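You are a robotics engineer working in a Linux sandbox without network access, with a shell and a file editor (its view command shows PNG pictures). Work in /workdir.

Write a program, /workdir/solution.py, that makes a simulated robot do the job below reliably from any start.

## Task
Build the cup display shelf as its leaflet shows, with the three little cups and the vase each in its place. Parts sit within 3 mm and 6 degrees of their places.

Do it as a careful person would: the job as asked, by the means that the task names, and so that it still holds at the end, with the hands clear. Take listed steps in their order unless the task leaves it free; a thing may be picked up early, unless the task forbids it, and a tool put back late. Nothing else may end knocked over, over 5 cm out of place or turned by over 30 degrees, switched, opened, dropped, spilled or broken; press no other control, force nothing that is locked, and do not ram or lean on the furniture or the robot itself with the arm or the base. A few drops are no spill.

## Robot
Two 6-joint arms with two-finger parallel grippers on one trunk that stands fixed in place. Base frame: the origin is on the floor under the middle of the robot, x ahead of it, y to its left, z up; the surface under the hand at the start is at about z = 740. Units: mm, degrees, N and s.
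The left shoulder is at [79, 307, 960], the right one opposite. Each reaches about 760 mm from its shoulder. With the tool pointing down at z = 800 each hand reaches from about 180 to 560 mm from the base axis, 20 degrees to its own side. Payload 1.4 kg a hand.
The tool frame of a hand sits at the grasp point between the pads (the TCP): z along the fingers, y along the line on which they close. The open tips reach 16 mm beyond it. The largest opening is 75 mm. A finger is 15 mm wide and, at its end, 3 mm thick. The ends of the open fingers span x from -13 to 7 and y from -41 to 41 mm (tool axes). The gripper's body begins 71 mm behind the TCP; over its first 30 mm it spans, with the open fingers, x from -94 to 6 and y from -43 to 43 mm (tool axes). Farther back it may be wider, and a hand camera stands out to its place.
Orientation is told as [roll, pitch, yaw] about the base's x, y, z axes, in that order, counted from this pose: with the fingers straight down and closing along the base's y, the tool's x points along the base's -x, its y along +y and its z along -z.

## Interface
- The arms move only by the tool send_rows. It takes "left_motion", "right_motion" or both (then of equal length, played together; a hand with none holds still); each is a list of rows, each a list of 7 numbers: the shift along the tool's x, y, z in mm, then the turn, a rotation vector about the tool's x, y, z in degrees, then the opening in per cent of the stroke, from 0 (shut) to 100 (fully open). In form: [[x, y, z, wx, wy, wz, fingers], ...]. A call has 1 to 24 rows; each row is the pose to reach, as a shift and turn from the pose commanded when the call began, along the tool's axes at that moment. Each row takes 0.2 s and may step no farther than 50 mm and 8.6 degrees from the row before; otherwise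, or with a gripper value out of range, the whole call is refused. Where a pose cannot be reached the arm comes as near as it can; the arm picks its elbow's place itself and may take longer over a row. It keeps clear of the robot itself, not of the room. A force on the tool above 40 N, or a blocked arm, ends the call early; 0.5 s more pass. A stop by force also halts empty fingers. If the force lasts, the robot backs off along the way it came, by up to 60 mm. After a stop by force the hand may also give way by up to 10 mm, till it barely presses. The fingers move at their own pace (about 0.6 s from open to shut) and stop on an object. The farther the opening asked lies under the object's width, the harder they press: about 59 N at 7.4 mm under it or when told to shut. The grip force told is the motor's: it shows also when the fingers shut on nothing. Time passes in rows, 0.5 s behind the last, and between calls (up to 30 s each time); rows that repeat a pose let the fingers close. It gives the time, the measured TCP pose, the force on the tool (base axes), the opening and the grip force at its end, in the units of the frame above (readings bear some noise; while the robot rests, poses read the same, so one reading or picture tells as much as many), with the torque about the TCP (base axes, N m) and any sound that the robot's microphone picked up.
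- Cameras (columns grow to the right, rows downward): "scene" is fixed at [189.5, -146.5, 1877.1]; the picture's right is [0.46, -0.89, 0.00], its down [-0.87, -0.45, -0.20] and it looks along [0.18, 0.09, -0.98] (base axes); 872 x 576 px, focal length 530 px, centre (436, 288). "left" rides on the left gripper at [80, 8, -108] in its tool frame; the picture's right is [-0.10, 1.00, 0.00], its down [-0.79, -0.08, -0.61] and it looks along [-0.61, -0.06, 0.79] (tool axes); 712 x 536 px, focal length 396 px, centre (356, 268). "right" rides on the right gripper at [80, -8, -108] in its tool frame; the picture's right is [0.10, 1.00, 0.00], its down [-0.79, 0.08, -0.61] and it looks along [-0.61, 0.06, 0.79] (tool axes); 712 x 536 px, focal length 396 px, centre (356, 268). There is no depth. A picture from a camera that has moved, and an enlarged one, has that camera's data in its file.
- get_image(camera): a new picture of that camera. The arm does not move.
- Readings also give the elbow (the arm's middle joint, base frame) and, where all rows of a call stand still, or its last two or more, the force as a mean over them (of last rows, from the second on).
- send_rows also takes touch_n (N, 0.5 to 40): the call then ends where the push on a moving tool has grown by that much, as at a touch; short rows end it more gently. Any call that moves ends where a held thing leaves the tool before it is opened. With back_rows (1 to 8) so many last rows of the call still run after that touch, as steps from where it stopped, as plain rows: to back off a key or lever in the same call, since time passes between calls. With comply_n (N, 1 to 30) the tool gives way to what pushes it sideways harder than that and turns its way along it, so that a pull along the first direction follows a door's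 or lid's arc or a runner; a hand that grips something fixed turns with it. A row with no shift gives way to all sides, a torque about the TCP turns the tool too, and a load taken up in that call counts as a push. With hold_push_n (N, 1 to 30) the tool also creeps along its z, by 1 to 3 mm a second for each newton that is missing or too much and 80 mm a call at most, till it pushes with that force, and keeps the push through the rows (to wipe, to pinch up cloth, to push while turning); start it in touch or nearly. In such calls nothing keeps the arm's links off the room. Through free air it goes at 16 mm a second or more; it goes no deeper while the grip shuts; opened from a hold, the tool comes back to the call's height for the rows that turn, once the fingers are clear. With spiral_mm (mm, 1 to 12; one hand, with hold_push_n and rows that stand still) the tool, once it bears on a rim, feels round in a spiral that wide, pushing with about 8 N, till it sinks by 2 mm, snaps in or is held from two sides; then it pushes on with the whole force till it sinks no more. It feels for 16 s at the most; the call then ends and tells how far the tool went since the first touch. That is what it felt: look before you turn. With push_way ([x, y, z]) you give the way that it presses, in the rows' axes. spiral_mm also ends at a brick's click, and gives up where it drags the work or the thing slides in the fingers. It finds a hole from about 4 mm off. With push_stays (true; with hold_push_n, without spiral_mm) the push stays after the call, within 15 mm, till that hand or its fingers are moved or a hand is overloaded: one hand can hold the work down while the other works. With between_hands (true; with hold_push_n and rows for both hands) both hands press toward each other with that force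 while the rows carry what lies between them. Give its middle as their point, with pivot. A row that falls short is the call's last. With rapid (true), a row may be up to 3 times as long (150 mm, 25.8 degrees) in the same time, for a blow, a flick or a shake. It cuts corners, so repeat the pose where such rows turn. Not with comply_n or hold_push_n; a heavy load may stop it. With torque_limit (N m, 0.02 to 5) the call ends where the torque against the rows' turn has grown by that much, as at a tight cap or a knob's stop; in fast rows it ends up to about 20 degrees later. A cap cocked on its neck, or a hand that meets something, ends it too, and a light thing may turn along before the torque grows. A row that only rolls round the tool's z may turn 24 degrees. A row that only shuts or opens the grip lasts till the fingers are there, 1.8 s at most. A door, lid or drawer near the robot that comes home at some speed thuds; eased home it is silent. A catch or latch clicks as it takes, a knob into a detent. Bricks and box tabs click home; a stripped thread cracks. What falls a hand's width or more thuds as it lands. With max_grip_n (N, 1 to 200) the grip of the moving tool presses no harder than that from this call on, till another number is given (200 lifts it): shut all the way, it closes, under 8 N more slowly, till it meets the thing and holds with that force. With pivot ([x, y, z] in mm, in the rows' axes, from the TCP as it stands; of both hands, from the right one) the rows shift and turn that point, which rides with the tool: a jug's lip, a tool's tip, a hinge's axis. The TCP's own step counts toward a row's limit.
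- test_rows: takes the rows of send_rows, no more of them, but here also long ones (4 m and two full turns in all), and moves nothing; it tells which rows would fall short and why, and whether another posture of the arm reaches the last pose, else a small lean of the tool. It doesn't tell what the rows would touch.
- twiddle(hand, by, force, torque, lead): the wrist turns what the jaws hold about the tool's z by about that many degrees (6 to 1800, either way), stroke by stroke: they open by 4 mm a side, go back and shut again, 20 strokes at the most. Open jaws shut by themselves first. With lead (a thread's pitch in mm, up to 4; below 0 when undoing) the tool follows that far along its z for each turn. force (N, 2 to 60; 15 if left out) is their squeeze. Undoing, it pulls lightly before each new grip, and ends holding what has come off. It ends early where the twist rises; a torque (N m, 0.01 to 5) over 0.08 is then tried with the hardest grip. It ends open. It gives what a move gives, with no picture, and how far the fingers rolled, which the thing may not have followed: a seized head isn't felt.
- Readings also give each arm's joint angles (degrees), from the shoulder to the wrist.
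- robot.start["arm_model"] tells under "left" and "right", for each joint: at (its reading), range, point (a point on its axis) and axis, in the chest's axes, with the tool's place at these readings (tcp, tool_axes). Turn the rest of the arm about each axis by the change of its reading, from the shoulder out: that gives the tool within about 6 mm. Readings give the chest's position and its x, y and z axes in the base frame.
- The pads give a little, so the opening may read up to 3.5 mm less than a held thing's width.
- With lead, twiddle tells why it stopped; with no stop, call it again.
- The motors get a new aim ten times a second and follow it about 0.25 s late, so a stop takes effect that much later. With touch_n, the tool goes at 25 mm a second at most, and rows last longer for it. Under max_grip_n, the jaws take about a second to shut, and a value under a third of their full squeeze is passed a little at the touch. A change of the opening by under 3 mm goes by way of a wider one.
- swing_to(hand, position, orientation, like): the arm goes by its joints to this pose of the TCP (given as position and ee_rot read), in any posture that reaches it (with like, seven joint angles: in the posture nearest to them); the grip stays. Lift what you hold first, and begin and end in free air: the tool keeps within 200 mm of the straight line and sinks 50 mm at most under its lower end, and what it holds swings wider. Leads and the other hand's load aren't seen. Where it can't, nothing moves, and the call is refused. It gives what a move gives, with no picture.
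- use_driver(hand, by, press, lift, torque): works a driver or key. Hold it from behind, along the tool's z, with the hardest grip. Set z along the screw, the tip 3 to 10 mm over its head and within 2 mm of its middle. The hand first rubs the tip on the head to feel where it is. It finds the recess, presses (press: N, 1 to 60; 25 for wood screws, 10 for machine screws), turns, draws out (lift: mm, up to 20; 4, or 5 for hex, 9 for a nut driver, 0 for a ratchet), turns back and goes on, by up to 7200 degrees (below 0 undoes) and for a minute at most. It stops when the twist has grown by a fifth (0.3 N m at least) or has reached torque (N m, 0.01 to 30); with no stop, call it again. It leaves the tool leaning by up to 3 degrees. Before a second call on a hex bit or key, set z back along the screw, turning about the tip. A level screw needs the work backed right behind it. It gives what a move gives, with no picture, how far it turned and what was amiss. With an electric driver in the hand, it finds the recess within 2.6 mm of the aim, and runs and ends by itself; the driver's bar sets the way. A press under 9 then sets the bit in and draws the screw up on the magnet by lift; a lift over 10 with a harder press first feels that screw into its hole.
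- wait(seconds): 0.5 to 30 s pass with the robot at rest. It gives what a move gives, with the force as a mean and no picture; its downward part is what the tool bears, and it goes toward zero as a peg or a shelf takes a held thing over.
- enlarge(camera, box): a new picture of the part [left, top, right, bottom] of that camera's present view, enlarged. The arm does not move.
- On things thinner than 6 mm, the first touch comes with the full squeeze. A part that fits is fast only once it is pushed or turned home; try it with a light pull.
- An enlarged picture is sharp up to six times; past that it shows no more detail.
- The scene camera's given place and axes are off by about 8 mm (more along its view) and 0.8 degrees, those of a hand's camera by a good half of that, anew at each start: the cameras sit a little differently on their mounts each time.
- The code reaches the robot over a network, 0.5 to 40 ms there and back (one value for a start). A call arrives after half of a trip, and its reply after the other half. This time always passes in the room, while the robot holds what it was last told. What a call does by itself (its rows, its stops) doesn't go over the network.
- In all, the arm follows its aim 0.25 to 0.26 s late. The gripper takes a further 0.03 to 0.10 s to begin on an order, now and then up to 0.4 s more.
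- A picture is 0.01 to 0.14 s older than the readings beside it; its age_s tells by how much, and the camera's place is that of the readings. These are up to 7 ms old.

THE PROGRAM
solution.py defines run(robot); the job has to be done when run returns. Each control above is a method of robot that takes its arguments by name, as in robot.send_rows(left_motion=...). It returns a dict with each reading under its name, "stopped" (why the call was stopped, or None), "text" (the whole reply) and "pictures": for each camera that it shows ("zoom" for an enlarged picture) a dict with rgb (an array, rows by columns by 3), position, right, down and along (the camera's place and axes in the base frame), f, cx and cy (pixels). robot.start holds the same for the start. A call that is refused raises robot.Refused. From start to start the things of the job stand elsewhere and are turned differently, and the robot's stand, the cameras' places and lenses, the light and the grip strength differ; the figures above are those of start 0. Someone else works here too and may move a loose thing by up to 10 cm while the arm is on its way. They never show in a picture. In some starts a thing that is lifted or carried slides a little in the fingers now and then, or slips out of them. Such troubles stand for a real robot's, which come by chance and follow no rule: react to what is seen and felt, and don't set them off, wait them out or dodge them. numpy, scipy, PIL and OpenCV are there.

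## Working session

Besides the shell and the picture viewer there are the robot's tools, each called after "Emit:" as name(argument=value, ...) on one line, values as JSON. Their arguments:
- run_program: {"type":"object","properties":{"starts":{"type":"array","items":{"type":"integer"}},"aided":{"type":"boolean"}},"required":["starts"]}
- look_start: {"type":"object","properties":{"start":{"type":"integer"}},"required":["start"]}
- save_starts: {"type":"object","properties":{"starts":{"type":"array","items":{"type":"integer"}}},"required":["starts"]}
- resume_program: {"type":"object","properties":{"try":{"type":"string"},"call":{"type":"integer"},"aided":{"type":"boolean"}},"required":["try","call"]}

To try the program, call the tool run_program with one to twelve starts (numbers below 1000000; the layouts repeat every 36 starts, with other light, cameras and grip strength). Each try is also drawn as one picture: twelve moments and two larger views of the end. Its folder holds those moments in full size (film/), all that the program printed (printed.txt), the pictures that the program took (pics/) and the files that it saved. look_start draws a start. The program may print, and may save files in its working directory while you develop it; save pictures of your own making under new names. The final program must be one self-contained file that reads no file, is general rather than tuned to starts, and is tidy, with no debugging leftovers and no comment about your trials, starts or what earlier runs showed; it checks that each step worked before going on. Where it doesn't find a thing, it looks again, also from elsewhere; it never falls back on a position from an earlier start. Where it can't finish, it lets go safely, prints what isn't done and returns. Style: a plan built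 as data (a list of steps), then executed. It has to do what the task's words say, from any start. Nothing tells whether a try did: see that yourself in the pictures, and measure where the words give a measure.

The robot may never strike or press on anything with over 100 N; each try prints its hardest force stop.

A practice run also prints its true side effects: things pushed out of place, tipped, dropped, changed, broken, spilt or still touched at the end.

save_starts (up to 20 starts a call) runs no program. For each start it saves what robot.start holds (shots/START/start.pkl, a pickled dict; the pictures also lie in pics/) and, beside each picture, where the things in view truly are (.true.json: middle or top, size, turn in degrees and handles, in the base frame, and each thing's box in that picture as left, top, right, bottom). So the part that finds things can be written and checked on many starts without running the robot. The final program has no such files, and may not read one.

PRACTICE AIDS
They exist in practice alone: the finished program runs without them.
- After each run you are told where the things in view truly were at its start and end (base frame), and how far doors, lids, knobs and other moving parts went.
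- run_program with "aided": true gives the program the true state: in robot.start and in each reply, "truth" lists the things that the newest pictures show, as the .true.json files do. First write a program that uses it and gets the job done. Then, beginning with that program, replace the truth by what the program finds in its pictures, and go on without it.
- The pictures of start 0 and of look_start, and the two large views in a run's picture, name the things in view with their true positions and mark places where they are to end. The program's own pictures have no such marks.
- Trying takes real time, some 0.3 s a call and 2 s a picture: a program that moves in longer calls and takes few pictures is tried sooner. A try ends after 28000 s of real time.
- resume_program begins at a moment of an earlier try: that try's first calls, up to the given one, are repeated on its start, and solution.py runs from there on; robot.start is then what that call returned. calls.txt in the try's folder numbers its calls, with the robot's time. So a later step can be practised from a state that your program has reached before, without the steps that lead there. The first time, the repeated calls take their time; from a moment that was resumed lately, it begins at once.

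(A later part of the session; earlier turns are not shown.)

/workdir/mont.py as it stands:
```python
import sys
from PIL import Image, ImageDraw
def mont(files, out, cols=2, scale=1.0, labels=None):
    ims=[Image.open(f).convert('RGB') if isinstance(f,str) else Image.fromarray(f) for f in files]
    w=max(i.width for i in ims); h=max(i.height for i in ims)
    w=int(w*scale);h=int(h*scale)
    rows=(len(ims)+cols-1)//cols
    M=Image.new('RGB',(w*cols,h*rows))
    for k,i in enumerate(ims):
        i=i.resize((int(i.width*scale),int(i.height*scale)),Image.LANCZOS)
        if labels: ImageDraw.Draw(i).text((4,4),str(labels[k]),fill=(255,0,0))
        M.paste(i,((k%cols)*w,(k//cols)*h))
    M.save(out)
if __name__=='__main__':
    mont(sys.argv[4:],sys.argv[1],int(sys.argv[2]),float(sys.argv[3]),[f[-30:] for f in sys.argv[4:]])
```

```bash
cd /workdir && cat src/f_*.py
```

```text
# ---------------------------------------------------------------- planning grasps and paths

FAR = 60.0
HOVER = 35.0
LIFT = 42.0
TRANSIT_MARGIN = 28.0
EASY, HARD = 9.0, 13.0
# With the table below, the tool can lean by about 37 degrees one way and 53 the other: just enough for a quarter turn.
APPROACH_ANGLES = np.r_[np.arange(0, 360, 10), grid(range(0, 360, 90), (37.5, 52.5)).sum(1)]
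JOINT_WEIGHTS = np.array([7.0, 6, 6, 4, 4, 2])


def ball_gap(these, those):
    these, those = these[..., None, :], those[..., None, :, :]
    return (length(these[..., :3] - those[..., :3]) - these[..., 3] - those[..., 3]).min((-1, -2))


def gripper_ball(tools):
    centres = moved(tools, np.array([[-40.0, 0, -40]]))
    return np.concatenate([centres, np.full(centres.shape[:-1] + (1,), 80)], -1)


class Obstacles:
    """Everything that a hand has to keep clear of.  The other hand is parked, or else in the postures beside."""

    def __init__(self, world, hand, parts, beside=None):
        self.hand, self.floor, self.failures, other = hand, world.floor, world.failures, world.other(hand)
        beside = np.array([other.parking] if beside is None else beside)
        tools, posed = other.pose(beside), [(p.shape, p.pose) for p in parts]
        if other.part:
            posed += [(other.part.shape, tool @ other.carried()) for tool in tools]
        posed += [(p.shape, p.pose) for p in world.astray()]
        self.things = [(shape.hull, shape.solids, T, 0) for shape, T in posed]
        self.things += [(s, [s], np.eye(4), 6) for s in world.walls + [PLATFORM, POLE]]
        self.corners = np.concatenate([np.zeros((0, 3))] + [moved(T, shape.corners) for shape, T in posed])
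        self.balls = np.concatenate([other.balls(beside), gripper_ball(tools)], 1).reshape(-1, 4)
        solids = [(s, T, -1.2) for shape, T in posed[:len(parts) + 1] for s in shape.solids]
        solids += [(s, tools[0] @ T, 2) for s, T in gripper_solids(other.width)]
        self.screens = Screens(solids, other.balls(beside[0]))

    def gaps(self, points, radii=0.0):
        """How far each point or ball is from the nearest obstacle."""
        gaps = np.minimum(points[..., 2] - self.floor, FAR + radii)
        low, high = [f(points.reshape(-1, 3), 0) for f in (np.min, np.max)]
        for hull, solids, T, margin in self.things:
            corners = moved(T, hull.corners)
            if np.maximum(corners.min(0) - high, low - corners.max(0)).max() < gaps.max():
                local = moved(inv(T), points)
                near = hull.box_distance(local) - margin < gaps
                if near.any():
                    gaps[near] = np.minimum(gaps[near], np.min([s.distance(local[near]) for s in solids], 0) - margin)
        return gaps - radii

    def arm_gaps(self, q):
        arm = self.hand.balls(q)
        gripper = gripper_ball(self.hand.pose(q))
        mutual = np.minimum(ball_gap(arm[..., 3:, :], self.balls) - 20, ball_gap(gripper, self.balls))
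        own = ball_gap(arm[..., 17:, :], arm[..., :6, :]) - 45
        return np.min([self.gaps(arm[..., 3:, :3], arm[..., 3:, 3]).min(-1), mutual, own], 0)

    def gripper_gap(self, tools, width):
        """The least distance of the gripper from any obstacle over these tool poses."""
        gap = self.gaps(moved(tools, gripper_points(width))).min()
        corners = moved(inv(tools), self.corners[length(self.corners - tools[0, :3, 3]) < 170])
        return min([gap] + [s.distance(corners - T[:3, 3]).min(initial=FAR) for s, T in gripper_solids(width)])

    def misgiving(self, tools):
        """A cost for tool poses that are like one at which something went wrong before."""
        cost = np.zeros(len(tools))
        for failed in self.failures:
            cost += EASY * np.exp(-length(between(failed, tools)) / 16)
        return cost

    def way_in(self, tool, grasp):
        """The least room for the open gripper on its way to a grasp."""
        backs = np.linspace(0, 1, 5) ** 1.3 * (grasp.depth + HOVER)
        return self.gripper_gap(tool @ shift(0, 0, -backs), grasp.opening)

    def clearances(self, q):
        """The room round the arm, its gripper and its load at each of these readings."""
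        points = thinned(gripper_points(self.hand.width), 14)
        if self.hand.part:
            points = np.r_[points, moved(self.hand.carried(), thinned(self.hand.part.shape.skin, 12))]
        return np.minimum(self.gaps(moved(self.hand.pose(q), points)).min(-1), self.arm_gaps(q))

    def route(self, goal):
        """Postures that lead from the present one to the goal along straight lines of the joints."""
        hand = self.hand
        ends = np.array([hand.q, goal])
        tight = self.clearances(ends)
        places = hand.pose(ends)[:, :3, 3]

        def free(a, b, margin):
            q = np.linspace(a, b, int(length((b - a) * JOINT_WEIGHTS) / 22) + 2)
            away = length(hand.pose(q)[:, None, :3, 3] - places)
            return (self.clearances(q) > (tight - 3 + 0.35 * away).min(1).clip(max=margin)).all()

        def tightened(path):
            for i in list(range(1, len(path) - 1)) * 3:
                nearer = (path[i - 1] + 3 * path[i] + path[i + 1]) / 5
                if free(path[i - 1], nearer, TRANSIT_MARGIN) and free(nearer, path[i + 1], TRANSIT_MARGIN):
                    path[i] = nearer
            return list(path[1:])

        if free(*ends, TRANSIT_MARGIN):
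            return [goal]
        tools = hand.pose(ends)
        raised = [shift(0, 0, up) @ T @ turn(Y, tilt) for T in tools for up in (40, 90, 150) for tilt in (0, -12, 12)]
        vias = hand.readings(np.array(raised))
        for margin, count in ((TRANSIT_MARGIN, 50), (TRANSIT_MARGIN * 0.7, 150), (TRANSIT_MARGIN * 0.4, 200)):
            share = RANDOM.uniform(-0.1, 1.1, (count, 1))
            extra = ends[0] + share * (ends[1] - ends[0]) + (0, -14, -10, 5, 0, 0) + RANDOM.normal(size=(count, 6)) * 12
            nodes = np.r_[vias, extra]
            nodes = nodes[room_to_limits(nodes) > 3]
            nodes = np.r_[ends, nodes[self.clearances(nodes) > min(margin, tight.min())]]
            costs, checked = length((nodes[:, None] - nodes) * JOINT_WEIGHTS) + 80, set()
            while len(checked) < 300:
                before = shortest_path(costs, indices=1, return_predecessors=True)[1]
                if before[0] < 0:
                    break
                path = [0]
                while path[-1] != 1:
                    path.append(before[path[-1]])
                for leg in set(zip(path, path[1:])) - checked:
                    checked.add(leg)
                    if not free(*nodes[list(leg)], margin):
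                        costs[leg] = costs[leg[::-1]] = np.inf
                        break
                else:
                    return tightened(nodes[path])
        return None


class Grasp:
    """The tool's pose in a part's frame and the part's width there.

    opening: that of the fingers on their way in and out; depth: how far back they are clear of the part.
    """

    def __init__(self, pose, width, opening, depth):
        self.pose, self.width, self.opening, self.depth = pose, width, opening, depth

    def back(self, way):
        return self.pose @ shift(0, 0, -way)


class Grasps:
    """Ways to grip a shape, each with a cost for how poor a hold it gives, and each at all the shape's twins."""
    known = {}

    def __init__(self, shape, grasps, costs):
        self.shape, self.all, self.costs = shape, grasps, np.array(costs)
        self.poses = shape.twins @ np.array([g.pose for g in grasps])[:, None]
        self.depths = np.array([g.depth for g in grasps])
        outlines = {w: thinned(gripper_points(w), 26) for w in {g.opening for g in grasps}}
        self.outlines = np.array([np.resize(outlines[g.opening], (90, 3)) for g in grasps])

    def one(self, kind, twin):
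        grasp = self.all[kind]
        return Grasp(self.poses[kind, twin], grasp.width, grasp.opening, grasp.depth)

    @classmethod
    def of(cls, shape):
        if shape not in cls.known:
            found, taken, backs = [], set(), np.arange(0, 100, 5.0)
            tips = moved(shift(0, 0, -backs), thinned(gripper_points(0), 8))
            for point, axis, width in shape.grips:
                in_slot = isinstance(shape, Board) and axis == X
                opening = min(width + (8.5 if in_slot else 20), 75)
                points = moved(shift(0, 0, -backs[:6:2]), gripper_points(opening))
                angles = np.arange(130, 235, 5) if in_slot else APPROACH_ANGLES
                jaws = shift(*point) @ turn(Z, 90 * (axis == X)) @ turn(Y, angles)
                for T in np.r_[jaws, jaws @ HALF_TURN] @ shift(*-PAD):
                    keys = {tuple(np.rint(twin[:3] * 9.7).ravel()) for twin in shape.twins @ T}
                    own, solids = moved(inv(T), shape.corners), gripper_solids(opening)
                    if keys & taken or min(s.distance(own - at[:3, 3]).min() for s, at in solids) < 1.8:
                        continue
                    taken |= keys
                    gap = shape.distance(moved(T, points)).min()
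                    if gap > 1.8:
                        depth = backs[(shape.hull.distance(moved(T, tips)).min(1) > 5).argmax()]
                        cost = length(point - shape.centre) / 70 + 4 / gap + depth / 80
                        found.append((Grasp(T, width, opening, depth), cost))
            cls.known[shape] = cls(shape, *zip(*found))
        return cls.known[shape]


class Spot:
    """A pose in which a part can rest, with the cost of each hand, kind of grasp and twin there.

    The costs begin as rough figures and are settled one by one, when a plan needs them.
    onward is the same spot at the time when the part is taken from it again.
    """

    def __init__(self, pose, support=None, entry=0.0, toll=0.0):
        self.pose, self.support, self.entry, self.toll = pose, support, entry, toll
        self.costs = self.posture = self.settled = self.obstacles = self.grasps = None
        self.onward = self

    @staticmethod
    def stages(tools, depths):
        """The tool at the grasp, lifted from it and drawn back from it."""
        return np.stack([tools, shift(0, 0, LIFT) @ tools, tools @ shift(0, 0, -depths - HOVER)], -3)

    def rate(self, obstacles, grasps):
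        self.obstacles, self.grasps, tools = obstacles, grasps, self.pose @ grasps.poses
        self.posture = np.full((len(obstacles),) + tools.shape[:2], np.inf)
        self.costs, self.settled = self.posture.copy(), np.zeros(self.posture.shape, bool)
        likely = np.argwhere((moved(tools, PALM.corners)[..., 2].min(-1) > TABLE + 6) & (tools[..., 2, 2] < 0.1))
        for i, near in enumerate(obstacles):
            q = near.hand.readings(self.stages(tools[tuple(likely.T)], grasps.depths[likely[:, 0]]))
            room = room_to_limits(q).min(1)
            (kinds, twins), q, room = likely[room > 3].T, q[room > 3], room[room > 3]
            if len(kinds):
                tool = tools[kinds, twins]
                tilt, stretch = np.arccos(-tool[:, 2, 2].clip(-1, 1)) / DEG, (-15 - q[:, 0, 2]).clip(0)
                gaze = np.arcsin(unit((tool @ near.hand.mount.value - tool)[:, :3, 3])[:, 2]) / DEG
                posture = (tilt / 45) ** 2 + (stretch / 18) ** 2 + ((40 - gaze).clip(0) / 20) ** 2
                posture += 3 * np.exp(-room / 6) + grasps.costs[kinds] / 2 + near.misgiving(tool)
                gap = near.gaps(moved(tool, grasps.outlines[kinds])).min(1)
                camera = near.gaps(moved(tool, ARM_BALLS[6][-2:, :3]), ARM_BALLS[6][-2:, 3]).min(1)
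                rough = 1 + 5 / gap.clip(0.1) + 15 / camera.clip(0.1)
                self.posture[i, kinds, twins] = posture
                self.costs[i, kinds, twins] = np.where((gap > 2) & (camera > 7), posture + rough, np.inf)
        return self

    def best(self, hand, kind):
        return hand, kind, self.costs[hand, kind].argmin()

    def settle(self, way):
        obstacles, grasp = self.obstacles[way[0]], self.grasps.one(*way[1:])
        tool = self.pose @ grasp.pose
        self.costs[way], self.settled[way] = np.inf, True
        gap = obstacles.way_in(tool, grasp)
        if gap > 2:
            shut = obstacles.gripper_gap(shift(0, 0, np.linspace(0, LIFT, 5)) @ tool, grasp.width)
            arm = obstacles.arm_gaps(obstacles.hand.readings(self.stages(tool, grasp.depth))).min()
            if shut > 2 and arm > 7:
                eye = (tool @ obstacles.hand.mount.value)[:3, 3]
                hidden = obstacles.screens.hide(eye, moved(self.pose, self.grasps.shape.core[::3])).mean()
                self.costs[way] = self.posture[way] + 5 / gap + 5 / shut + 15 / arm + 4 * hidden ** 2


class Leg:
    """One carry: a hand takes the part with a grasp, and sets it down at a spot as one of its twins."""

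    def __init__(self, hand, kind, start, spot):
        grasps = start.grasps
        self.hand, self.spot = start.obstacles[hand].hand, spot
        self.grasp = grasps.one(*start.best(hand, kind)[1:])
        self.twin = grasps.poses[spot.best(hand, kind)[1:]] @ inv(self.grasp.pose)


def cheapest_chain(*layers):
    """The cheapest way through one spot of each layer: its cost and its legs."""
    while True:
        spent, leaving, arriving = np.zeros((1, 1, 1)), [], []
        for here, there in zip(layers, layers[1:]):
            leaving.append(np.array([spot.onward.costs for spot in here]).min(-1) + spent)
            arriving.append(np.array([spot.costs + spot.toll for spot in there]).min(-1) + leaving[-1].min(0))
            spent = arriving[-1].min((1, 2), keepdims=True)
        if not np.isfinite(spent.min()):
            return None
        chain, to = [], spent.argmin()
        for k in reversed(range(len(leaving))):
            hand, kind = np.unravel_index(arriving[k][to].argmin(), arriving[k][to].shape)
            start = leaving[k][:, hand, kind].argmin()
            chain.insert(0, (hand, kind, layers[k][start].onward, layers[k + 1][to]))
            to = start
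        ways = [(spot, spot.best(hand, kind)) for hand, kind, *spots in chain for spot in spots]
        if all(spot.settled[way] for spot, way in ways):
            return spent.min(), [Leg(*link) for link in chain]
        for spot, way in ways:
            if not spot.settled[way]:
                spot.settle(way)


def stations(world, part, others):
    """Spots where a part may be put down, to be gripped anew."""
    shape, holder, spots = part.shape, world.holder, []
    obstacles = Obstacles(world, world.hands[0], others)
    obstacles.floor = 0
    if shape.tenon and holder.found:
        for x, y in HOLDER_SLOTS:
            pose = holder.pose @ shift(x, y, HOLDER.top)
            if obstacles.gaps(moved(pose, np.array([[0, 0, 20.0]])))[0] > 12:
                spots.append(Spot(pose, holder, TENON, toll=3))
    places = grid(np.arange(230, 600, 12), np.arange(-520, 520, 15), [0])
    outline = np.r_[thinned(shape.skin, 20), shape.hull.corners[::max(len(shape.hull.corners) // 8, 1)]]
    seen, bare = world.table_map()
    bare = (bare > 0.6 * seen) | (seen == 0) & (world.kit_area.distance(CELLS) < 0)
    for rest in shape.rests(True)[isinstance(shape, Upright):]:
        round_ = shape.profile is not None and abs(rest[2, 2]) > 0.9
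        wishes = grid((270, 350, 430), range(-420, 421, 70)) if round_ else grid((290, 420), range(-360, 361, 144))
        for yaw in range(0, 1 if round_ else 360 if rest[2, 2] < 0.9 else 180, 30):
            poses = shift(*places.T) @ turn(Z, yaw) @ rest
            points = moved(poses, outline)
            under = np.rint((points[..., :2] - CELLS[0, :2]) / CELL).astype(int)
            fine = bare[(under[..., 0] * CELL_COLUMNS + under[..., 1]).clip(0, len(CELLS) - 1)].mean(1) > 0.85
            if fine.any():
                poses, room = poses[fine], obstacles.gaps(points[fine]).min(1)
                merits = room - length(poses[:, :2, 3] - wishes[:, None]) / 3 - 1e3 * (room < 9)
                spots += [Spot(poses[i], toll=3 + 25 / room[i]) for i in set(merits.argmax(1)) if room[i] >= 9]
    return spots


class Imagined:
    """A part where it will be, or might be."""

    def __init__(self, shape, pose):
        self.shape, self.pose, self.middle = shape, pose, moved(pose, shape.centre[None])[0]


def can_rise(part, others):
    """Whether nothing is in the way of lifting a part straight up."""
    points = moved(shift(0, 0, np.linspace(14, LIFT, 6)) @ part.pose, part.shape.skin)
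    near = [p for p in others if length(p.middle - part.middle) < 200]
    return all(p.shape.distance(moved(inv(p.pose), points)).min() > -2.5 for p in near)


def can_lift(world, part, others):
    """Whether a hand could take a part out from among the others."""
    spots = [Spot(part.pose).rate([Obstacles(world, hand, others) for hand in world.hands], Grasps.of(part.shape))]
    return can_rise(part, others) and bool(cheapest_chain(spots, spots))


def plan_transfer(world, part, goal, others, later=None, shun=None):
    """How to bring a part to the goal spot among the others: its cost and its legs, by way of stations if need be.

    With later, the part goes to a station now, and on to the goal only when those things stand round it.
    It only goes to a station if there is no goal, or if it is already held and there is no easy way to the goal.
    Stations lie well away from the point to shun.
    """
    if part.hand:
        held = copy.copy(part.hand.grasp)
        held.pose = inv(part.hand.carried())
        hands, grasps = [part.hand], Grasps(part.shape, [held], [0])
    elif can_rise(part, others):
        hands, grasps = world.hands, Grasps.of(part.shape)
    else:
        return None

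    def rated(spots, things):
        obstacles = [Obstacles(world, hand, things) for hand in hands]
        return [spot.rate(obstacles, grasps) for spot in spots]

    start = rated([Spot(part.pose, part.support)], others)
    if part.hand:
        start[0].costs[:], start[0].settled[:] = 0, True
    goals = rated([goal], later or others) if goal else None
    direct = cheapest_chain(start, goals) if goal and not later else None
    if cost_of(direct) <= EASY:
        return direct
    stops = [s for s in stations(world, part, others) if shun is None or length(s.pose[:2, 3] - shun[:2]) > 150]
    stops = last = rated(stops, others)
    if not stops:
        return direct
    if part.hand or not goal:
        return cheapest_chain(start, stops) or direct
    if later:
        last = [copy.copy(spot) for spot in stops]
        for spot, onward in zip(last, rated([Spot(spot.pose) for spot in stops], later)):
            spot.onward = onward
    return min(direct, cheapest_chain(start, last, goals), key=cost_of) or cheapest_chain(start, stops, last, goals)


def cost_of(plan):
    return plan[0] if plan else np.inf


def shoving_tool(world, part, way, far):
    """A hand, and the first and last pose of its tool, for a push with shut fingers that moves a part so far."""
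    others, corners = world.standing(part), moved(part.pose, part.shape.corners)
    height = min(part.middle[2] - 1.5, corners[:, 2].min() + 10)
    tips = np.r_[part.middle[:2], height] - np.outer(np.arange(0, 150, 2), way)
    tip = tips[(part.shape.hull.distance(moved(inv(part.pose), tips)) > 14).argmax()]
    lean, roll = grid((5, 20, 35), range(0, 360, 20)).T
    for hand in sorted(world.hands, key=lambda hand: -hand.side * tip[1]):
        reach = tip - hand.shoulder[:3, 3]
        bearing = np.arctan2(reach[1], reach[0]) / DEG
        firsts = shift(*tip) @ turn(Z, bearing) @ turn(Y, -lean) @ turn(Z, roll) @ DOWN @ shift(3, 0, -16)
        before, beside = Obstacles(world, hand, others + [part]), Obstacles(world, hand, others)
        for first in firsts:
            inward = first @ shift(0, 0, np.linspace(-2 * HOVER, 0, 6))
            along = shift(*np.outer(way, np.linspace(0, far + 10, 8))) @ first
            q = hand.readings(np.r_[inward[[0, -1]], along[-1:], along[-1:] @ shift(0, 0, -2 * HOVER)])
            if (room_to_limits(q).min() > 5 and q[:, 2].min() > -45 and beside.arm_gaps(q).min() > 10
                    and min(before.gripper_gap(inward, 0), beside.gripper_gap(along, 0)) > 2):
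                return hand, first, along[-1]
    return None


def plan_shove(world, part):
    """A push that brings a part into the open, and whether it can be lifted then."""
    others, shoves, fallback = world.standing(part), [], None
    level = Obstacles(world, world.hands[0], others)
    level.floor = 0
    for way in ring(1, 0, 18):
        gaps = level.gaps(moved(shift(*np.outer(way, np.linspace(0, 54, 10))) @ part.pose, part.shape.skin)).min(1)
        ends = [i for i in (5, 9) if gaps[1:i].min() > min(gaps[0] - 1, 6)]
        shoves += [(6 * i - 4 * min(gaps[i], 30) + 20 * way[0], way, 6 * i) for i in ends]
    for _, way, far in sorted(shoves, key=cost_of):
        frees = can_lift(world, Imagined(part.shape, shift(*far * way) @ part.pose), others)
        shove = shoving_tool(world, part, way, far) if frees or not fallback else None
        if shove and frees:
            return shove, True
        fallback = fallback or shove
    return fallback, False


def viewpoint(world, hand, target, distance, used, subjects=(), beside=None):
    """The cost and the readings of a good posture for looking at a point, away from the camera places used.

    subjects: parts there that should show well; beside: the other hand's postures, if it is not parked.
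    """
    steep, leeway = (50, 20) if subjects else (60, 15)
    draws = RANDOM.normal((0, steep, 0, 180, -10, 0), (60, leeway, 0.2, 45, 9, 9), (6000, 6))
    bearing, slope, far, roll, up, aside = draws.T
    cameras = shift(*target) @ turn(Z, bearing - 90) @ turn(X, -90 - slope) @ shift(0, 0, -distance * np.exp(far))
    cameras = cameras @ turn(Z, roll) @ turn(X, up) @ turn(Y, aside)
    q = hand.readings(cameras @ inv(hand.mount.value))
    costs = np.square([(slope - steep) / leeway, 5 * far, (up + 9) / 9, aside / 12, bearing / 90]).sum(0)
    costs += np.nan_to_num((q[:, [0, 4, 5]] / (45, 35, 80)) ** 2).sum(1)
    for place in used:
        costs += 6 * np.exp(-length(cameras[:, :3, 3] - place) / (0.3 * distance))
    obstacles, order = Obstacles(world, hand, world.standing(), beside), np.argsort(costs)
    order, best = order[room_to_limits(q[order]) > 5], (np.inf, None)
    skins = [moved(part.pose, thinned(part.shape.skin, part.shape.radius / 4)) for part in subjects]
    for batch in np.array_split(order, 25) if len(order) >= 25 else ():
        for i in batch[obstacles.clearances(q[batch]) > 35][:12] if costs[batch[0]] < best[0] else ():
            hidden = [max(2 * obstacles.screens.hide(cameras[i, :3, 3], skin).mean() - 1, 0) for skin in skins]
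            best = min(best, (costs[i] + 14 * np.square(hidden).sum() / max(len(skins), 1), q[i]), key=cost_of)
    return best
```

```bash
cd /workdir && cat src/g_*.py; cat src/a_*.py
```

```text
# ---------------------------------------------------------------- moving an arm

FRICTION = np.array([0.37, 0.3, 0.8, 0.72, 0.65, 0.59])
FRICTION_BY_REACH = np.array([0, 0.0028, 0, 0, 0, 0])
LEAST_MOVE = np.array([0.07, 0.04, 0.04, 0.04, 0.13, 0.2])
JOINT_GROUPS = grid(*[(0, 1)] * 4)[:, [0, 1, 1, 1, 2, 3]] > 0
GROUP_SCATTER = JOINT_GROUPS @ np.square([0.45, 0.4, 0.4, 0.4, 0.3, 0.2])


class Setback(Exception):
    """Something did not go as planned; the step is taken up anew from what is seen."""


class Arm:
    """Drives a hand.  Its joints stick within a degree or so of their aim, so the aim leads by that much."""

    def __init__(self, robot, world, hand):
        self.robot, self.world, self.hand = robot, world, hand
        self.aim, self.opening = hand.q.copy(), 75.0
        self.droop, self.friction = np.array([0, 0.15, 0.25, -0.08, 0, 0]), FRICTION.copy()

    def send(self, path, **options):
        """Aims at these readings, one after the other."""
        side, path = self.hand.side, np.r_[[self.aim], path - self.droop]
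        loaded = [hand for hand in self.world.hands if hand.part]
        poses = tool_pose(side, path)
        steps = between(poses[:-1], poses[1:])
        counts = np.maximum(length(steps[:, :3]) / 45, length(steps[:, 3:]) / 7.2).astype(int) + 1
        path = np.concatenate([np.linspace(a, b, n + 1)[1:] for a, b, n in zip(path, path[1:], counts)])
        for aims in np.array_split(path, (len(path) + 23) // 24):
            rows = between(tool_pose(side, self.aim), tool_pose(side, aims))
            rows = np.c_[rows, np.full(len(rows), self.opening / 0.75)]
            try:
                reply = self.robot.send_rows(**{self.hand.name + '_motion': rows.tolist()}, **options)
            except self.robot.Refused as refusal:
                raise Setback(str(refusal)) from refusal
            self.world.read(reply)
            self.aim = aims[-1]
            if reply['stopped'] or 'out of reach' in reply['text']:
                self.anchor()
                raise Setback(reply['stopped'] or 'the arm falls short')
            if not all(hand.part for hand in loaded):
                raise Setback('it has slipped out')

    def anchor(self):
        """After a stop the aim is not known, so it is set to where the arm is."""
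        name, reply = self.hand.name, self.world.reply
        self.aim = self.hand.q.copy()
        with contextlib.suppress(self.robot.Refused):
            self.world.read(self.robot.swing_to(
                hand=name, position=reply[name + '_position'], orientation=reply[name + '_ee_rot'],
                like=reply[name + '_joint angles']))

    def led(self, path):
        """The aims that make the joints follow a path of readings."""
        hand = self.hand
        moving = np.ptp(path, axis=0) > LEAST_MOVE
        reach = length(frames(hand.side, path[1:])[4][:, :2, 3] - hand.shoulder[:2, 3])
        lead = np.sign(np.diff(path, axis=0)) * (self.friction + FRICTION_BY_REACH * reach[:, None])
        return np.where(moving, path[1:] + lead, path[0])

    def follow(self, paths, free=True):
        """Goes along paths of readings; in free air it also learns how far the joints lag and droop."""
        aims, last = np.concatenate([self.led(path)[[*range(len(path) - 1), -1]] for path in paths]), paths[-1]
        self.send(np.r_[aims, aims[-1:], last[-1:]])
        if free:
            way = np.sign(last[-1] - last[-2]) * (np.ptp(last, axis=0) > LEAST_MOVE)
            short = 0.1 * (last[-1] - self.hand.q).clip(-0.5, 0.5) * np.abs(way)
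            self.friction, self.droop = self.friction + short * way, self.droop - short
        else:
            self.hand.drift.loosen(0.7 * DRIFT)

    def travel(self, goal):
        """Goes to these readings along a path that keeps clear of everything."""
        world = self.world
        vias = Obstacles(world, self.hand, world.standing(), [world.other(self.hand).q]).route(goal)
        if vias is None:
            raise Setback('no free path')
        legs = []
        for a, b in zip([self.hand.q] + vias, vias):
            share = np.linspace(0, 1, int(length((b - a) * JOINT_WEIGHTS) / 28) + 4)[:, None]
            legs.append(a + (b - a) * (share - 0.12 * np.sin(2 * np.pi * share)))
        self.follow(legs)
        if np.abs(goal - self.hand.q).max() > 3.5:
            self.anchor()
            raise Setback('the arm has met something')

    def readings(self, tools):
        q = self.hand.readings(tools)
        if room_to_limits(np.atleast_2d(q)).min() < 0.5:
            raise Setback('out of reach')
        return q

    def slide(self, tool, free=True):
        """Goes straight to a pose of the tool."""
        start = self.hand.pose()
        way = between(start, tool)
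        shares = np.linspace(0, 1, int(max(length(way[:3]) / 5, length(way[3:]) / 2)) + 3)
        shares = shares - 0.1 * np.sin(2 * np.pi * shares)
        self.follow([self.readings(np.array([start @ motion(way * share) for share in shares]))], free)

    def ease(self, tool, within, points, free=True):
        """Brings points that ride with the tool close to where they are at this pose.

        Each move of a joint scatters a little, so only the joints that are worth it are moved again.
        """
        hand, goal = self.hand, self.readings(tool)
        if length((hand.pose() - tool)[:3, 3]) > 5:
            self.slide(tool, free)
        for _ in range(4):
            options = np.where(JOINT_GROUPS, goal, hand.q)
            misses = length((moved(hand.pose(options), points) - moved(tool, points)) * (1, 1, 0.45)).max(1)
            best = (misses ** 2 + GROUP_SCATTER).argmin()
            if misses[0] < within or best == 0:
                return
            self.follow([np.linspace(hand.q, options[best], 3)], free)

    def jaws(self, opening, **options):
        self.opening = opening
        self.send(np.array([self.aim + self.droop] * 2), **options)
"""Builds the cup display shelf of the leaflet with a two-armed robot.

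Every part is known by its shape.  A Kalman filter holds the poses of the parts together with the
errors of the arms and cameras, and is fed by fitting the parts' edges to pictures.  The leaflet is
a list of steps; for each part a grasp and a free path are planned, the part is carried to its
place and eased home, and the result is looked at before the next part is fetched.

Units: mm and degrees.  Poses are 4 x 4 matrices in the robot's base frame.
"""
import contextlib
import copy
import itertools

import cv2
import numpy as np
from scipy.ndimage import maximum_filter, median_filter, minimum_filter
from scipy.sparse.csgraph import shortest_path
from scipy.spatial import ConvexHull
from scipy.spatial.transform import Rotation

cv2.setNumThreads(1)

TABLE = 740.0
DEG = np.pi / 180
X, Y, Z = 0, 1, 2


# ---------------------------------------------------------------- poses

def shift(x, y, z):
    T = np.tile(np.eye(4), np.broadcast(x, y, z).shape + (1, 1))
    T[..., 0, 3], T[..., 1, 3], T[..., 2, 3] = x, y, z
    return T


def turn(axis, angle):
    c, s = np.cos(np.multiply(angle, DEG)), np.sin(np.multiply(angle, DEG))
    T = np.tile(np.eye(4), c.shape + (1, 1))
    i, j = (axis + 1) % 3, (axis + 2) % 3
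    T[..., i, i], T[..., i, j], T[..., j, i], T[..., j, j] = c, -s, s, c
    return T


def inv(T):
    out = np.zeros_like(T)
    out[..., :3, :3] = np.swapaxes(T[..., :3, :3], -1, -2)
    out[..., :3, 3:] = -out[..., :3, :3] @ T[..., :3, 3:]
    out[..., 3, 3] = 1
    return out


def motion(v):
    """The pose change of a shift and a rotation vector."""
    T = shift(*v[:3])
    T[:3, :3] = Rotation.from_rotvec(np.array(v[3:], float) * DEG).as_matrix()
    return T


def between(A, B):
    """The shift and rotation vector that lead from pose A to pose B, in A's axes."""
    D = inv(A) @ B
    return np.concatenate([D[..., :3, 3], Rotation.from_matrix(D[..., :3, :3]).as_rotvec() / DEG], -1)


def adjoint(T):
    """Turns a small motion told in the frame T into the same motion told in T's parent frame."""
    A = np.zeros((6, 6))
    A[:3, :3] = A[3:, 3:] = T[:3, :3]
    A[:3, 3:] = np.cross(T[:3, 3], T[:3, :3].T).T * DEG
    return A


def moved(T, points):
    return points @ np.swapaxes(T[..., :3, :3], -1, -2) + T[..., None, :3, 3]


def length(v):
    return np.sqrt((v * v).sum(-1))


def unit(v):
    return v / np.maximum(length(v), 1e-9)[..., None]


def grid(*axes):
    return np.array(list(itertools.product(*axes)), float)


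def thinned(points, spacing):
    return points[np.unique(np.floor(points / spacing), axis=0, return_index=True)[1]]


def ring(radius, z, count):
    a = np.arange(count) * 2 * np.pi / count
    return np.c_[radius * np.cos(a), radius * np.sin(a), np.full(count, z)]


# ---------------------------------------------------------------- the arms' kinematics

SIDES = {'left': 1, 'right': -1}
DOWN = np.diag([-1.0, 1, -1, 1])
LINKS = [shift(0, 0, 0), shift(20, 0, 0), shift(0, 0, 264), shift(245, 0, 60), shift(0, 0, -74), shift(0, 0, 0)]
AXES = [Z, Y, Y, Y, X, Z]
FLANGE = shift(-44, 0, -166.3) @ DOWN
LOWEST = np.array([-120, -42, -88, -178, -88, -118.0])
HIGHEST = np.array([120, 118, 85, -2, 88, 118.0])


def frames(side, q):
    """The frames of the six joints and of the tool at the joint angles q."""
    T, out = shift(60, 300 * side, 960), []
    for j in range(6):
        T = T @ LINKS[j] @ turn(AXES[j], q[..., j])
        out.append(T)
    return out + [T @ FLANGE]


def tool_pose(side, q):
    return frames(side, q)[-1]


def joint_angles(side, T):
    """The joint angles for tool poses; NaN where the arm is too short."""
    wrist = (T @ inv(FLANGE))[..., :3, 3] - [60, 300 * side, 960]
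    swing = np.arctan2(wrist[..., 1], wrist[..., 0]) / DEG
    R = turn(Z, -swing) @ T @ DOWN
    pitch = np.arctan2(R[..., 0, 2], R[..., 2, 2])
    pitch = np.where(pitch > 2.0, pitch - 2 * np.pi, pitch)
    lean = -np.arcsin(np.clip(R[..., 1, 2], -1, 1))
    roll = np.arctan2(R[..., 1, 0], R[..., 1, 1])
    r = length(wrist[..., :2]) - 20 + 74 * np.sin(pitch)
    z = wrist[..., 2] + 74 * np.cos(pitch)
    span, upper, fore = np.hypot(r, z), 264, np.hypot(245, 60)
    with np.errstate(invalid='ignore'):
        shoulder = np.arctan2(r, z) - np.arccos((upper ** 2 + span ** 2 - fore ** 2) / (2 * upper * span))
        elbow = np.arccos((span ** 2 - upper ** 2 - fore ** 2) / (2 * upper * fore)) - np.arctan2(245, 60)
    return np.stack([swing * DEG, shoulder, elbow, pitch - shoulder - elbow, lean, roll], -1) / DEG


def jacobian(side, q):
    """The tool's motion, in its own axes, for one degree of each joint."""
    *joints, tool = frames(side, q)
    return np.array([adjoint(inv(tool) @ F)[:, 3 + axis] for F, axis in zip(joints, AXES)]).T


def room_to_limits(q):
    """How many degrees the joint nearest to its limit has left; negative if out of reach."""
    room = np.minimum(q - LOWEST, HIGHEST - q)
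    room[..., 2] = np.minimum(room[..., 2], q[..., 2] + 66)
    return np.nan_to_num(room.min(-1), nan=-99)
```

```bash
cd /workdir && cat src/b_*.py; cat u6.py; cat lg.sh; cat dev.py
```

```text
# ---------------------------------------------------------------- shapes

class Solid:
    """The convex hull of some points."""

    def __init__(self, points):
        hull = ConvexHull(points)
        self.corners = np.asarray(points, float)[hull.vertices]
        self.planes = np.unique(hull.equations.round(5), axis=0)
        self.centre = (self.corners.min(0) + self.corners.max(0)) / 2
        self.half = self.corners.max(0) - self.centre
        self.radius = length(self.corners - self.centre).max()
        self.struts = np.unique(np.sort(np.concatenate([hull.simplices[:, :2], hull.simplices[:, 1:],
                                                        hull.simplices[:, ::2]])), axis=0)
        self.struts = hull.points[self.struts]

    def box_distance(self, points):
        beyond = np.abs(points - self.centre) - self.half
        return length(beyond.clip(0)) + beyond.max(-1).clip(max=0)

    def distance(self, points):
        """How far the points lie outside, at least; negative inside."""
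        return np.maximum((points @ self.planes[:, :3].T + self.planes[:, 3]).max(-1), self.box_distance(points))

    def wire(self, spacing):
        """Points along the edges."""
        points = np.concatenate([np.linspace(a, b, int(length(b - a) / spacing) + 2) for a, b in self.struts])
        return np.r_[self.corners, thinned(points, spacing)]

    def blocks(self, eye, points, grow):
        """Whether the solid, grown by so much, lies between the eye and each point."""
        start = self.planes[:, :3] @ eye + self.planes[:, 3] - grow
        slope = (points - eye) @ self.planes[:, :3].T
        t = -start / np.where(slope == 0, 1e-9, slope)
        return np.where(slope < 0, t, 0).max(1) < np.where(slope >= 0, t, 1).min(1).clip(max=1)


def box(xs, ys, zs):
    return Solid(grid(xs, ys, zs))


def loop(points):
    return np.stack([points, np.roll(points, -1, 0)], 1)


def rectangle(x, half_x, half_y, z):
    return loop(np.array([(x - half_x, -half_y, z), (x + half_x, -half_y, z),
                          (x + half_x, half_y, z), (x - half_x, half_y, z)], float))


HALF_TURN = turn(Z, 180)
SLOT = (6.4, 13.4)
TENON = 11.0
PLATE_GRIPS = [(0, X, 12), (0, Y, 56), (6, Y, 56), (-6, Y, 56)]


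class Shape:
    """A part's form.  Its origin lies in the middle of the face that it rests on when in place.

    solids: convex pieces; edges: straight edges that show in pictures; skin: points on its surface;
    twins: the turns that leave it looking the same; grips: (point, closing axis, width);
    usual: the share of its edges that a picture shows at least; wobble: how far its height and its
    two tilts may be off when it stands on the table; feet: the points that have to meet its support;
    leeway: how far off its place it may be left without another try.
    """
    profile, squeeze, tenon, usual, wobble, leeway = None, 55.0, 0.0, 0.7, (0.1, 0.1, 0.1), 1.9
    feet = grid([0], (-13, 13), [-TENON])

    def finish(self, colour, solids, edges, twins, grips):
        self.colour, self.solids, self.twins, self.grips = colour, solids, np.array(twins), grips
        self.edges = np.concatenate(edges) if edges else np.zeros((0, 2, 3))
        self.corners = np.concatenate([s.corners for s in solids])
        low, high = self.corners.min(0), self.corners.max(0)
        self.centre, self.size, self.top = (low + high) / 2, high - low, high[2]
        self.radius = length(self.corners - self.centre).max()
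        points = grid(*[np.linspace(a, b, int((b - a) / 3) + 2) for a, b in zip(low + 0.2, high - 0.2)])
        points = points[np.abs(self.distance(points) + 0.5) < 0.6]
        self.hull = Solid(self.corners)
        self.skin = np.r_[thinned(points, 9), self.hull.corners]
        self.core = self.centre + 0.75 * (self.skin - self.centre)

    def distance(self, points):
        return np.min([s.distance(points) for s in self.solids], 0)

    def swivel(self, pose):
        """The turn on the table that moves its outline by a few millimetres; 0 if no turn shows."""
        return 0 if self.profile is not None and abs(pose[2, 2]) > 0.9 else 250 / self.radius

    def on_table(self, T):
        """The part so turned, resting on the table above the origin."""
        middle = moved(T, self.centre[None])[0]
        return shift(-middle[0], -middle[1], TABLE - moved(T, self.corners)[:, 2].min()) @ T

    def rests(self, fallen):
        """The ways in which it may rest on the table: as laid out, or also after a fall."""
        return [self.on_table(T) for T in [np.eye(4)] + (self.falls if fallen else [])]


class Slab(Shape):
    """A board with slots along its middle line."""
    wobble, falls = (0.03, 0.02, 0.01), []

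    def __init__(self, colour, size, slots, foot, bevel):
        x, y, h = size[0] / 2, size[1] / 2, size[2]
        self.slots = slots
        bounds = [-x] + [s + d for s in slots for d in (-SLOT[0], SLOT[0])] + [x]
        solids = [box((-x, x), (side * SLOT[1], side * y), (0, h)) for side in (-1, 1)]
        solids += [box(ends, (-y, y), (0, h)) for ends in zip(bounds[::2], bounds[1::2])]
        top, bottom = rectangle(0, x - bevel, y - bevel, h - 0.1), rectangle(0, x - bevel, y - bevel, foot)
        edges = [top, bottom, np.stack([top[:, 0], bottom[:, 0]], 1)]
        edges += [rectangle(s, *np.add(SLOT, 0.6 * bevel), z) for s in slots for z in ([h] if foot > 1 else [h, 0])]
        self.finish(colour, solids, edges, [np.eye(4)], [])


class Board(Slab):
    """A shelf board: gripped across its width, or lengthwise with a finger in a slot."""
    usual = 0.8

    def __init__(self, colour, long, slots):
        super().__init__(colour, (long, 56, 12), slots, foot=0.1, bevel=0.14)
        over = shift(0, 0, 12) @ turn(X, 180)
        self.twins = np.array([np.eye(4), HALF_TURN, over, over @ HALF_TURN])
        self.feet = grid((-0.4 * long, 0.4 * long), [0], [0])
        self.grips = [((x, 0, 12), Y, 56) for x in (0, -20, 20, -40, 40, -60, 60)]
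        starts = [-long / 2] + [s + SLOT[0] for s in slots]
        ends = [s - SLOT[0] for s in slots] + [long / 2]
        self.grips += [(((a + b) / 2, 0, 12), X, b - a) for a in starts for b in ends if 5 < b - a < 69]


def tenon_shape(root, tip):
    """The solid and the edges of a tenon that reaches from one height to another."""
    base, rim = rectangle(0, 6, 13, root), rectangle(0, 6, 13, tip - 1.4 * np.sign(tip - root))
    end = rectangle(0, 4.5, 11.5, tip)
    solid = Solid(np.r_[base[:, 0], rim[:, 0], end[:, 0]])
    return solid, [rim, end, np.stack([base[:, 0], rim[:, 0]], 1), base[::2]]


def plate_edges(outline):
    """The edges of a plate 12 mm thick with this open outline of (y, z) points."""
    front, back = [np.c_[np.full(len(outline), x), outline] for x in (-5.8, 5.8)]
    return [loop(front)[:-1], loop(back)[:-1], np.stack([front, back], 1)[1:-1]]


class Upright(Shape):
    tenon, falls = TENON, [turn(Y, 90), turn(X, 90)]

    def __init__(self, high):
        self.high = high
        solids, edges = [box((-6, 6), (-28, 28), (0, high))], []
        for root, tip in ((0, -TENON), (high, high + TENON)):
            solid, lines = tenon_shape(root, tip)
            solids, edges = solids + [solid], edges + lines
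        for s in (-1, 1):
            edges += plate_edges([(13 * s, 0.1), (27.85 * s, 0.1), (27.85 * s, high - 0.1), (13 * s, high - 0.1)])
        over = shift(0, 0, high) @ turn(X, 180)
        heights = sorted({10, 25, high / 2, high - 25, high - 10})
        grips = [((x, 0, z), axis, width) for z in heights for x, axis, width in PLATE_GRIPS]
        self.finish('brown', solids, edges, [np.eye(4), HALF_TURN, over, over @ HALF_TURN], grips)


class Crest(Shape):
    tenon, usual, wobble, falls = TENON, 0.72, (0.5, 0.5, 5), [turn(Y, 90)]

    def __init__(self):
        half = [(13, 0.5), (27.9, 0.5), (27.9, 11.7), (20, 21.7)]
        outline = half + [(0, 30)] + [(-y, z) for y, z in half[::-1]]
        solid, edges = tenon_shape(0, -TENON)
        body = Solid([(x, y, z) for x in (-6, 6) for y, z in outline])
        grips = [((x, 0, z), axis, width) for x, axis, width in PLATE_GRIPS for z in ([15] if axis == X else [8, 12.5])]
        self.finish('brown', [body, solid], edges + plate_edges(outline), [np.eye(4), HALF_TURN], grips)


class Vessel(Shape):
    """A turned cup or vase; pieces are runs of (radius, height), each of them convex."""
    squeeze, feet, leeway = 20.0, np.zeros((1, 3)), 1.2

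    def __init__(self, colour, usual, pieces, rims, grips, falls):
        self.usual, self.falls = usual, [turn(Y, angle) for angle in falls]
        self.profile = np.concatenate([loop(np.array(p, float))[:-1] for p in pieces])
        self.rims = rims
        solids = [Solid(np.concatenate([ring(r, z, 16) for r, z in p])) for p in pieces]
        self.finish(colour, solids, [], turn(Z, np.arange(0, 360, 15)), [((0, 0, z), Y, w) for z, w in grips])

    def outline(self, eye):
        """The rims and the outline as seen from the eye, as short straight edges."""
        edges = [loop(ring(r, z, 28)) for r, z in self.rims]
        away, bearing = np.hypot(eye[0], eye[1]) + 1e-6, np.arctan2(eye[1], eye[0])
        (r0, z0), (r1, z1) = self.profile[:, 0].T, self.profile[:, 1].T
        graze = (r0 + (r1 - r0) / (z1 - z0) * (eye[2] - z0)) / away
        spread = np.arccos(graze.clip(-1, 1))
        for side in (-1, 1):
            a = bearing + side * spread
            for i in range(len(a)):
                if abs(graze[i]) < 1:
                    edges.append([[(r * np.cos(a[i]), r * np.sin(a[i]), z) for r, z in self.profile[i]]])
                start = a[i - 1] if i else bearing
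                arc = np.linspace(start, a[i], int(abs(a[i] - start) / 0.25) + 2)
                edges.append(loop(np.c_[r0[i] * np.cos(arc), r0[i] * np.sin(arc), z0[i] + 0 * arc])[:-1])
        return np.concatenate(edges)


PLINTH = Slab('brown', (280, 88, 22), (-115, 20, 115), foot=3.0, bevel=0.35)
SHORT, TALL, CREST = Upright(55), Upright(122), Crest()
FOUR_SLOT = Board('yellow', 165, (-67.5, -42.5, 42.5, 67.5))
THREE_SLOT = Board('yellow', 150, (-60, 0, 60))
TOP_BOARD = Board('red', 219, (-95.5, -72.5, 72.5, 95.5))
CUP = Vessel('glaze', 0.63, [[(14.3, 0), (14.6, 2.8)], [(14.6, 2.8), (22.35, 12.7), (23.05, 32.25)]],
             rims=[(23.05, 32.25), (20.4, 32.25)], grips=[(22, 45), (15.5, 45)], falls=[90, 180])
VASE = Vessel('black', 0.54, [[(14.8, 0), (20.75, 12.9), (20.75, 39.5), (7.7, 60.8)], [(7.7, 60.8), (7.7, 77)],
                              [(7.7, 77), (11.07, 82.35)]],
              rims=[(11.07, 82.35)], grips=[(71, 22), (30, 41)], falls=[90])

HOLDER_SLOTS = {(x, y): None for x in (-75, -25, 25, 75) for y in (-40, 40)}
HOLDER_SLOTS.update({(-75, -40): SHORT, (-25, -40): SHORT, (25, 40): SHORT, (75, 40): SHORT,
                     (-75, 40): TALL, (-25, 40): TALL})
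PLATFORM = box((-67, 167), (-437, 437), (775, 853))
POLE = box((-50, 50), (-50, 50), (850, 1900))
HOLDER = Slab('pale', (200, 150, 16), (), foot=0.0, bevel=0.1)
HOLDER.edges = np.concatenate([HOLDER.edges] + [rectangle(x, 7, 14, 16) + (0, y, 0) for x, y in HOLDER_SLOTS])


# ---------------------------------------------------------------- the gripper, in the tool's frame

def finger_piece(*levels):
    """A piece of the +y finger from (z, near x, far x, inner y, outer y) levels; y counts from the pad."""
    return np.array([(x, y, z) for z, near, far, inner, outer in levels for x in (near, far) for y in (inner, outer)])


FINGER = [finger_piece((16, 2, -8, 0, 2.5), (13, 4, -11, 0, 3), (-11, 4, -31, 0.5, 7.6)),
          finger_piece((-11, 4, -31, 0.5, 7.6), (-30, 4, -49, 1.8, 15.8), (-47, 4, -70, 1.8, 23.2)),
          finger_piece((-47, 4, -74, 1.8, 23.2), (-57, 6, -98, 1.8, 23), (-66, 6.5, -98, 1.8, 23))]
FINGER_SOLIDS = {1: [Solid(p) for p in FINGER], -1: [Solid(p * (1, -1, 1)) for p in FINGER]}
FINGER_EDGES = np.array([[(4.04, 2.48, 14.69), (3.49, 7.53, -10.72)], [(3.49, 7.53, -10.72), (3.38, 23.16, -47.56)],
                         [(3.38, 23.16, -47.56), (6.5, 22.77, -62.54)], [(1.55, -0.04, 16), (-7.15, -0.12, 15.69)],
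                         [(-7.15, -0.12, 15.69), (-19.73, -0.11, 1.58)],
                         [(-19.73, -0.11, 1.58), (-47.63, 1.82, -29.3)]])
PALM = box((-98, 7), (-50, 50), (-88, -59))
SLIDER = box((-98, 7), (-23, 23), (-70, -57))
PAD = np.array([-3.0, 0, 8])
MOUNTS = {'left': motion([79.6, 7.9, -108.5, -28.44, -31.38, 91.75]),
          'right': motion([79.3, -7.8, -108.5, -30.58, -27.72, 81.06])}


def gripper_solids(width):
    fingers = [(solid, shift(0, side * width / 2, 0)) for side in (1, -1) for solid in FINGER_SOLIDS[side]]
    return fingers + [(PALM, np.eye(4))] + [(SLIDER, shift(0, side * width / 2, 0)) for side in (1, -1)]


FINGER_WIRE = np.concatenate([s.wire(step) for s, step in zip(FINGER_SOLIDS[1] + [SLIDER], (3, 5, 8, 12))])
PALM_WIRE = PALM.wire(12)


def gripper_points(width):
    finger = FINGER_WIRE + (0, width / 2, 0)
    return np.r_[finger, finger * (1, -1, 1), PALM_WIRE]


class Fingers:
    """The outline of the fingers, which tells where a hand's camera sits."""
    profile, solids = None, []

    def __init__(self, width):
        edges = FINGER_EDGES + (0, width / 2, 0)
        self.edges = np.r_[edges, edges * (1, -1, 1)]


def balls(start, end, radius, count):
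    return np.c_[np.linspace(start, end, count), np.full(count, radius)]


ARM_BALLS = {0: balls((10, 0, -40), (20, 0, 0), 55, 2),
             1: np.r_[balls((0, 0, 50), (0, 0, 215), 42, 5), [(0, 0, 264, 55)]],
             2: np.r_[[(30, 0, 45, 56)], balls((75, 0, 60), (215, 0, 60), 38, 5)],
             3: np.array([(0, 0, 0, 46), (35, 0, -30, 36), (60, 0, -74, 44)], float),
             6: np.r_[balls((-44, 0, -105), (-44, 0, -180), 35, 4), balls((-5, 0, -122), (67, 0, -122), 9, 7),
                      [(88, 0, -119, 24), (-78, 0, -102, 26)]]}


def arm_balls(side, q):
    """Balls that cover an arm above its palm: centre and radius."""
    F = frames(side, q)
    centres = np.concatenate([moved(F[j], b[:, :3]) for j, b in ARM_BALLS.items()], -2)
    radii = np.concatenate([b[:, 3] for b in ARM_BALLS.values()])
    return np.concatenate([centres, np.broadcast_to(radii[:, None], centres.shape[:-1] + (1,))], -1)
from dev import *
from core import *
import sys,time
b,tag,st=load(sys.argv[1]); w=b.world
step=next(s for s in PLAN if s.name==tag); part=b.candidates(step)[0]
print(short(w,part),part.pose.round(2)[:3].tolist(),'rise',can_rise(part,w.standing(part)))
print('walls',[(int(s.corners[:,0].min()),int(s.corners[:,1].min())) for s in w.walls])
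G=Grasps.of(part.shape); others=w.standing(part)
for hand in w.hands:
    ob=Obstacles(w,hand,others); tools=part.pose@G.poses; rows=[]
    for k in range(len(tools)):
        for t in range(tools.shape[1]):
            T=tools[k,t]; g=G.one(k,t)
            if T[2,2]>0.1 or moved(T,PALM.corners)[:,2].min()<TABLE+6: continue
            q=hand.readings(Spot.stages(T,g.depth)); r=room_to_limits(q).min()
            if not r>0: continue
            rows.append((round(r),round(ob.way_in(T,g),1),round(ob.gripper_gap(shift(0,0,np.linspace(0,LIFT,5))@T,g.width),1),round(ob.arm_gaps(q).min()),round(g.width),round(np.arccos(-T[2,2])/DEG),int(q[0,2])))
    rows.sort(key=lambda r:-min(r[1]-2,r[2]-2,(r[3]-7)/3,r[0]-3))
    print(hand.name,len(rows),'room,way_in,shut,arm,width,tilt,q3'); [print('  ',*r) for r in rows[:6]]
#!/bin/bash
# lg.sh run start firstcall lastcall [exclude-regex]
awk -v a=$3 -v b=$4 '{ if (match($0,/ c[0-9]+ t/)) { c=substr($0,RSTART+2,RLENGTH-4)+0; if (c>=a && c<=b) print } }' runs/$1_start$2/log.txt | grep -v "${5:-ease\|travel\|jaws}" | sed -E 's/^\[ *[0-9]+ (c[0-9]+) t[0-9]+\]/\1/; s/ F \[[^]]*\]//; s/dq \[[^]]*\]//; s/ +/ /g; s/ snapshot at call.*//' | cut -c1-190
"""offline helpers"""
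import core as c, numpy as np, cv2, json, pickle, glob
from mont import mont
np.set_printoptions(precision=2,suppress=True,linewidth=220)
NAMES={'shelf plinth':'plinth','short upright':'short upright','tall upright':'tall upright','four-slot board':'four-slot board','three-slot board':'three-slot board','long top board':'top board','end crest':'crest','thimble cup':'cup','little vase':'vase','slotted parts holder':'holder'}
SH=dict(c.KIT)
def truth(n):
    out={}
    for cam in ('scene','left','right'):
        for t in json.load(open(f'/workdir/shots/{n}/pics/000_{cam}.true.json'))['things']:
            if t['name'] in NAMES:
                s=SH[NAMES[t['name']]]; z=756 if isinstance(s,c.Upright) else 740+s.tenon
                out[t['name'],tuple(t['centre'])]=(NAMES[t['name']],c.shift(*t['centre'][:2],z)@c.turn(c.Z,t['yaw']))
    P=[p for p in out.values() if p[0]!='holder']
    U=[T for s,T in P if s=='tall upright']; R=U[0].copy(); R[:3,3]=np.mean([T[:3,3] for T in U],0)
    S=np.mean([T[:3,3] for s,T in P if s=='short upright'],0)
    if (c.inv(R)@[*S,1])[1]>0: R=R@c.HALF_TURN
    return P+[('holder',R@c.shift(50,-40,-16))]
def overlay(view,m=c):
    img=view.picture.rgb.copy(); C=view.camera()[0]
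    for p in view.world.parts:
        if not p.found: continue
        s=view.sight([p]); T=m.inv(C)@p.pose; pts,w,_=s.samples(T)
        if not len(pts): continue
        uv,n,_=s.project(T,pts,w); o,st=view.picture.nearest_edge(uv,n,2.)
        col=(0,255,0) if p.last_fit is not None and p.last_fit.good else (255,0,0)
        for u,a,b in zip(uv,o,st): cv2.circle(img,(int(u[0]*16),int(u[1]*16)),10,col if abs(a)<1.2 and b>.3 else (255,0,255),-1,cv2.LINE_AA,4)
    return img
def load(f):
    u=pickle.Unpickler(open(f,'rb')); u.persistent_load=lambda k: None if k=='ROBOT' else getattr(c,k); return u.load()
def pic(run,n):
    d=pickle.load(open(f'{run}/looks/{n:03d}.cam','rb')); d['rgb']=np.ascontiguousarray(cv2.imread(f'{run}/looks/{n:03d}.png')[...,::-1]); return d
def view_of(run,n):
    w,h=load(f'{run}/looks/{n:03d}.pkl'); w.__dict__.setdefault('glances',[]); w.__dict__.setdefault('area',c.WORK_AREA); return c.View(w,pic(run,n),h)
def fake(hands):
    r={}
    for h in hands:
        T=c.tool_pose(h.side,h.q)@c.inv(c.DOWN)
        r[h.name+'_position']=T[:3,3]; r[h.name+'_ee_rot']=c.Rotation.from_matrix(T[:3,:3]).as_euler('xyz',degrees=True); r[h.name+'_grip_width']=h.width
    return r
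def short(w,p): return p.name.replace(' upright', '').replace('-slot board', '').replace(' board', '') + str(w.parts.index(p))
def compare(w,n):
    T=truth(n); out=[]
    for p in w.parts:
        if p.support: continue
        if not p.found: out.append('MISSING '+short(w,p)); continue
        cand=[t for s,t in T if s==p.name]
        if not cand: out.append(short(w,p)+'?'); continue
        e=min((c.between(t,p.pose) for t in cand),key=lambda e:c.length(e[:2]))
        t=min(cand,key=lambda t:c.length((t-p.pose)[:2,3]))
        yaw=e[5] if p is w.plinth or p is w.holder else (e[5]+90)%180-90
        out.append('%s(%.0f %.0f %.1f%s)'%(short(w,p),*(p.pose-t)[:3,3],'' if p.shape.profile is not None else ' %.1fd'%yaw))
    return out
```

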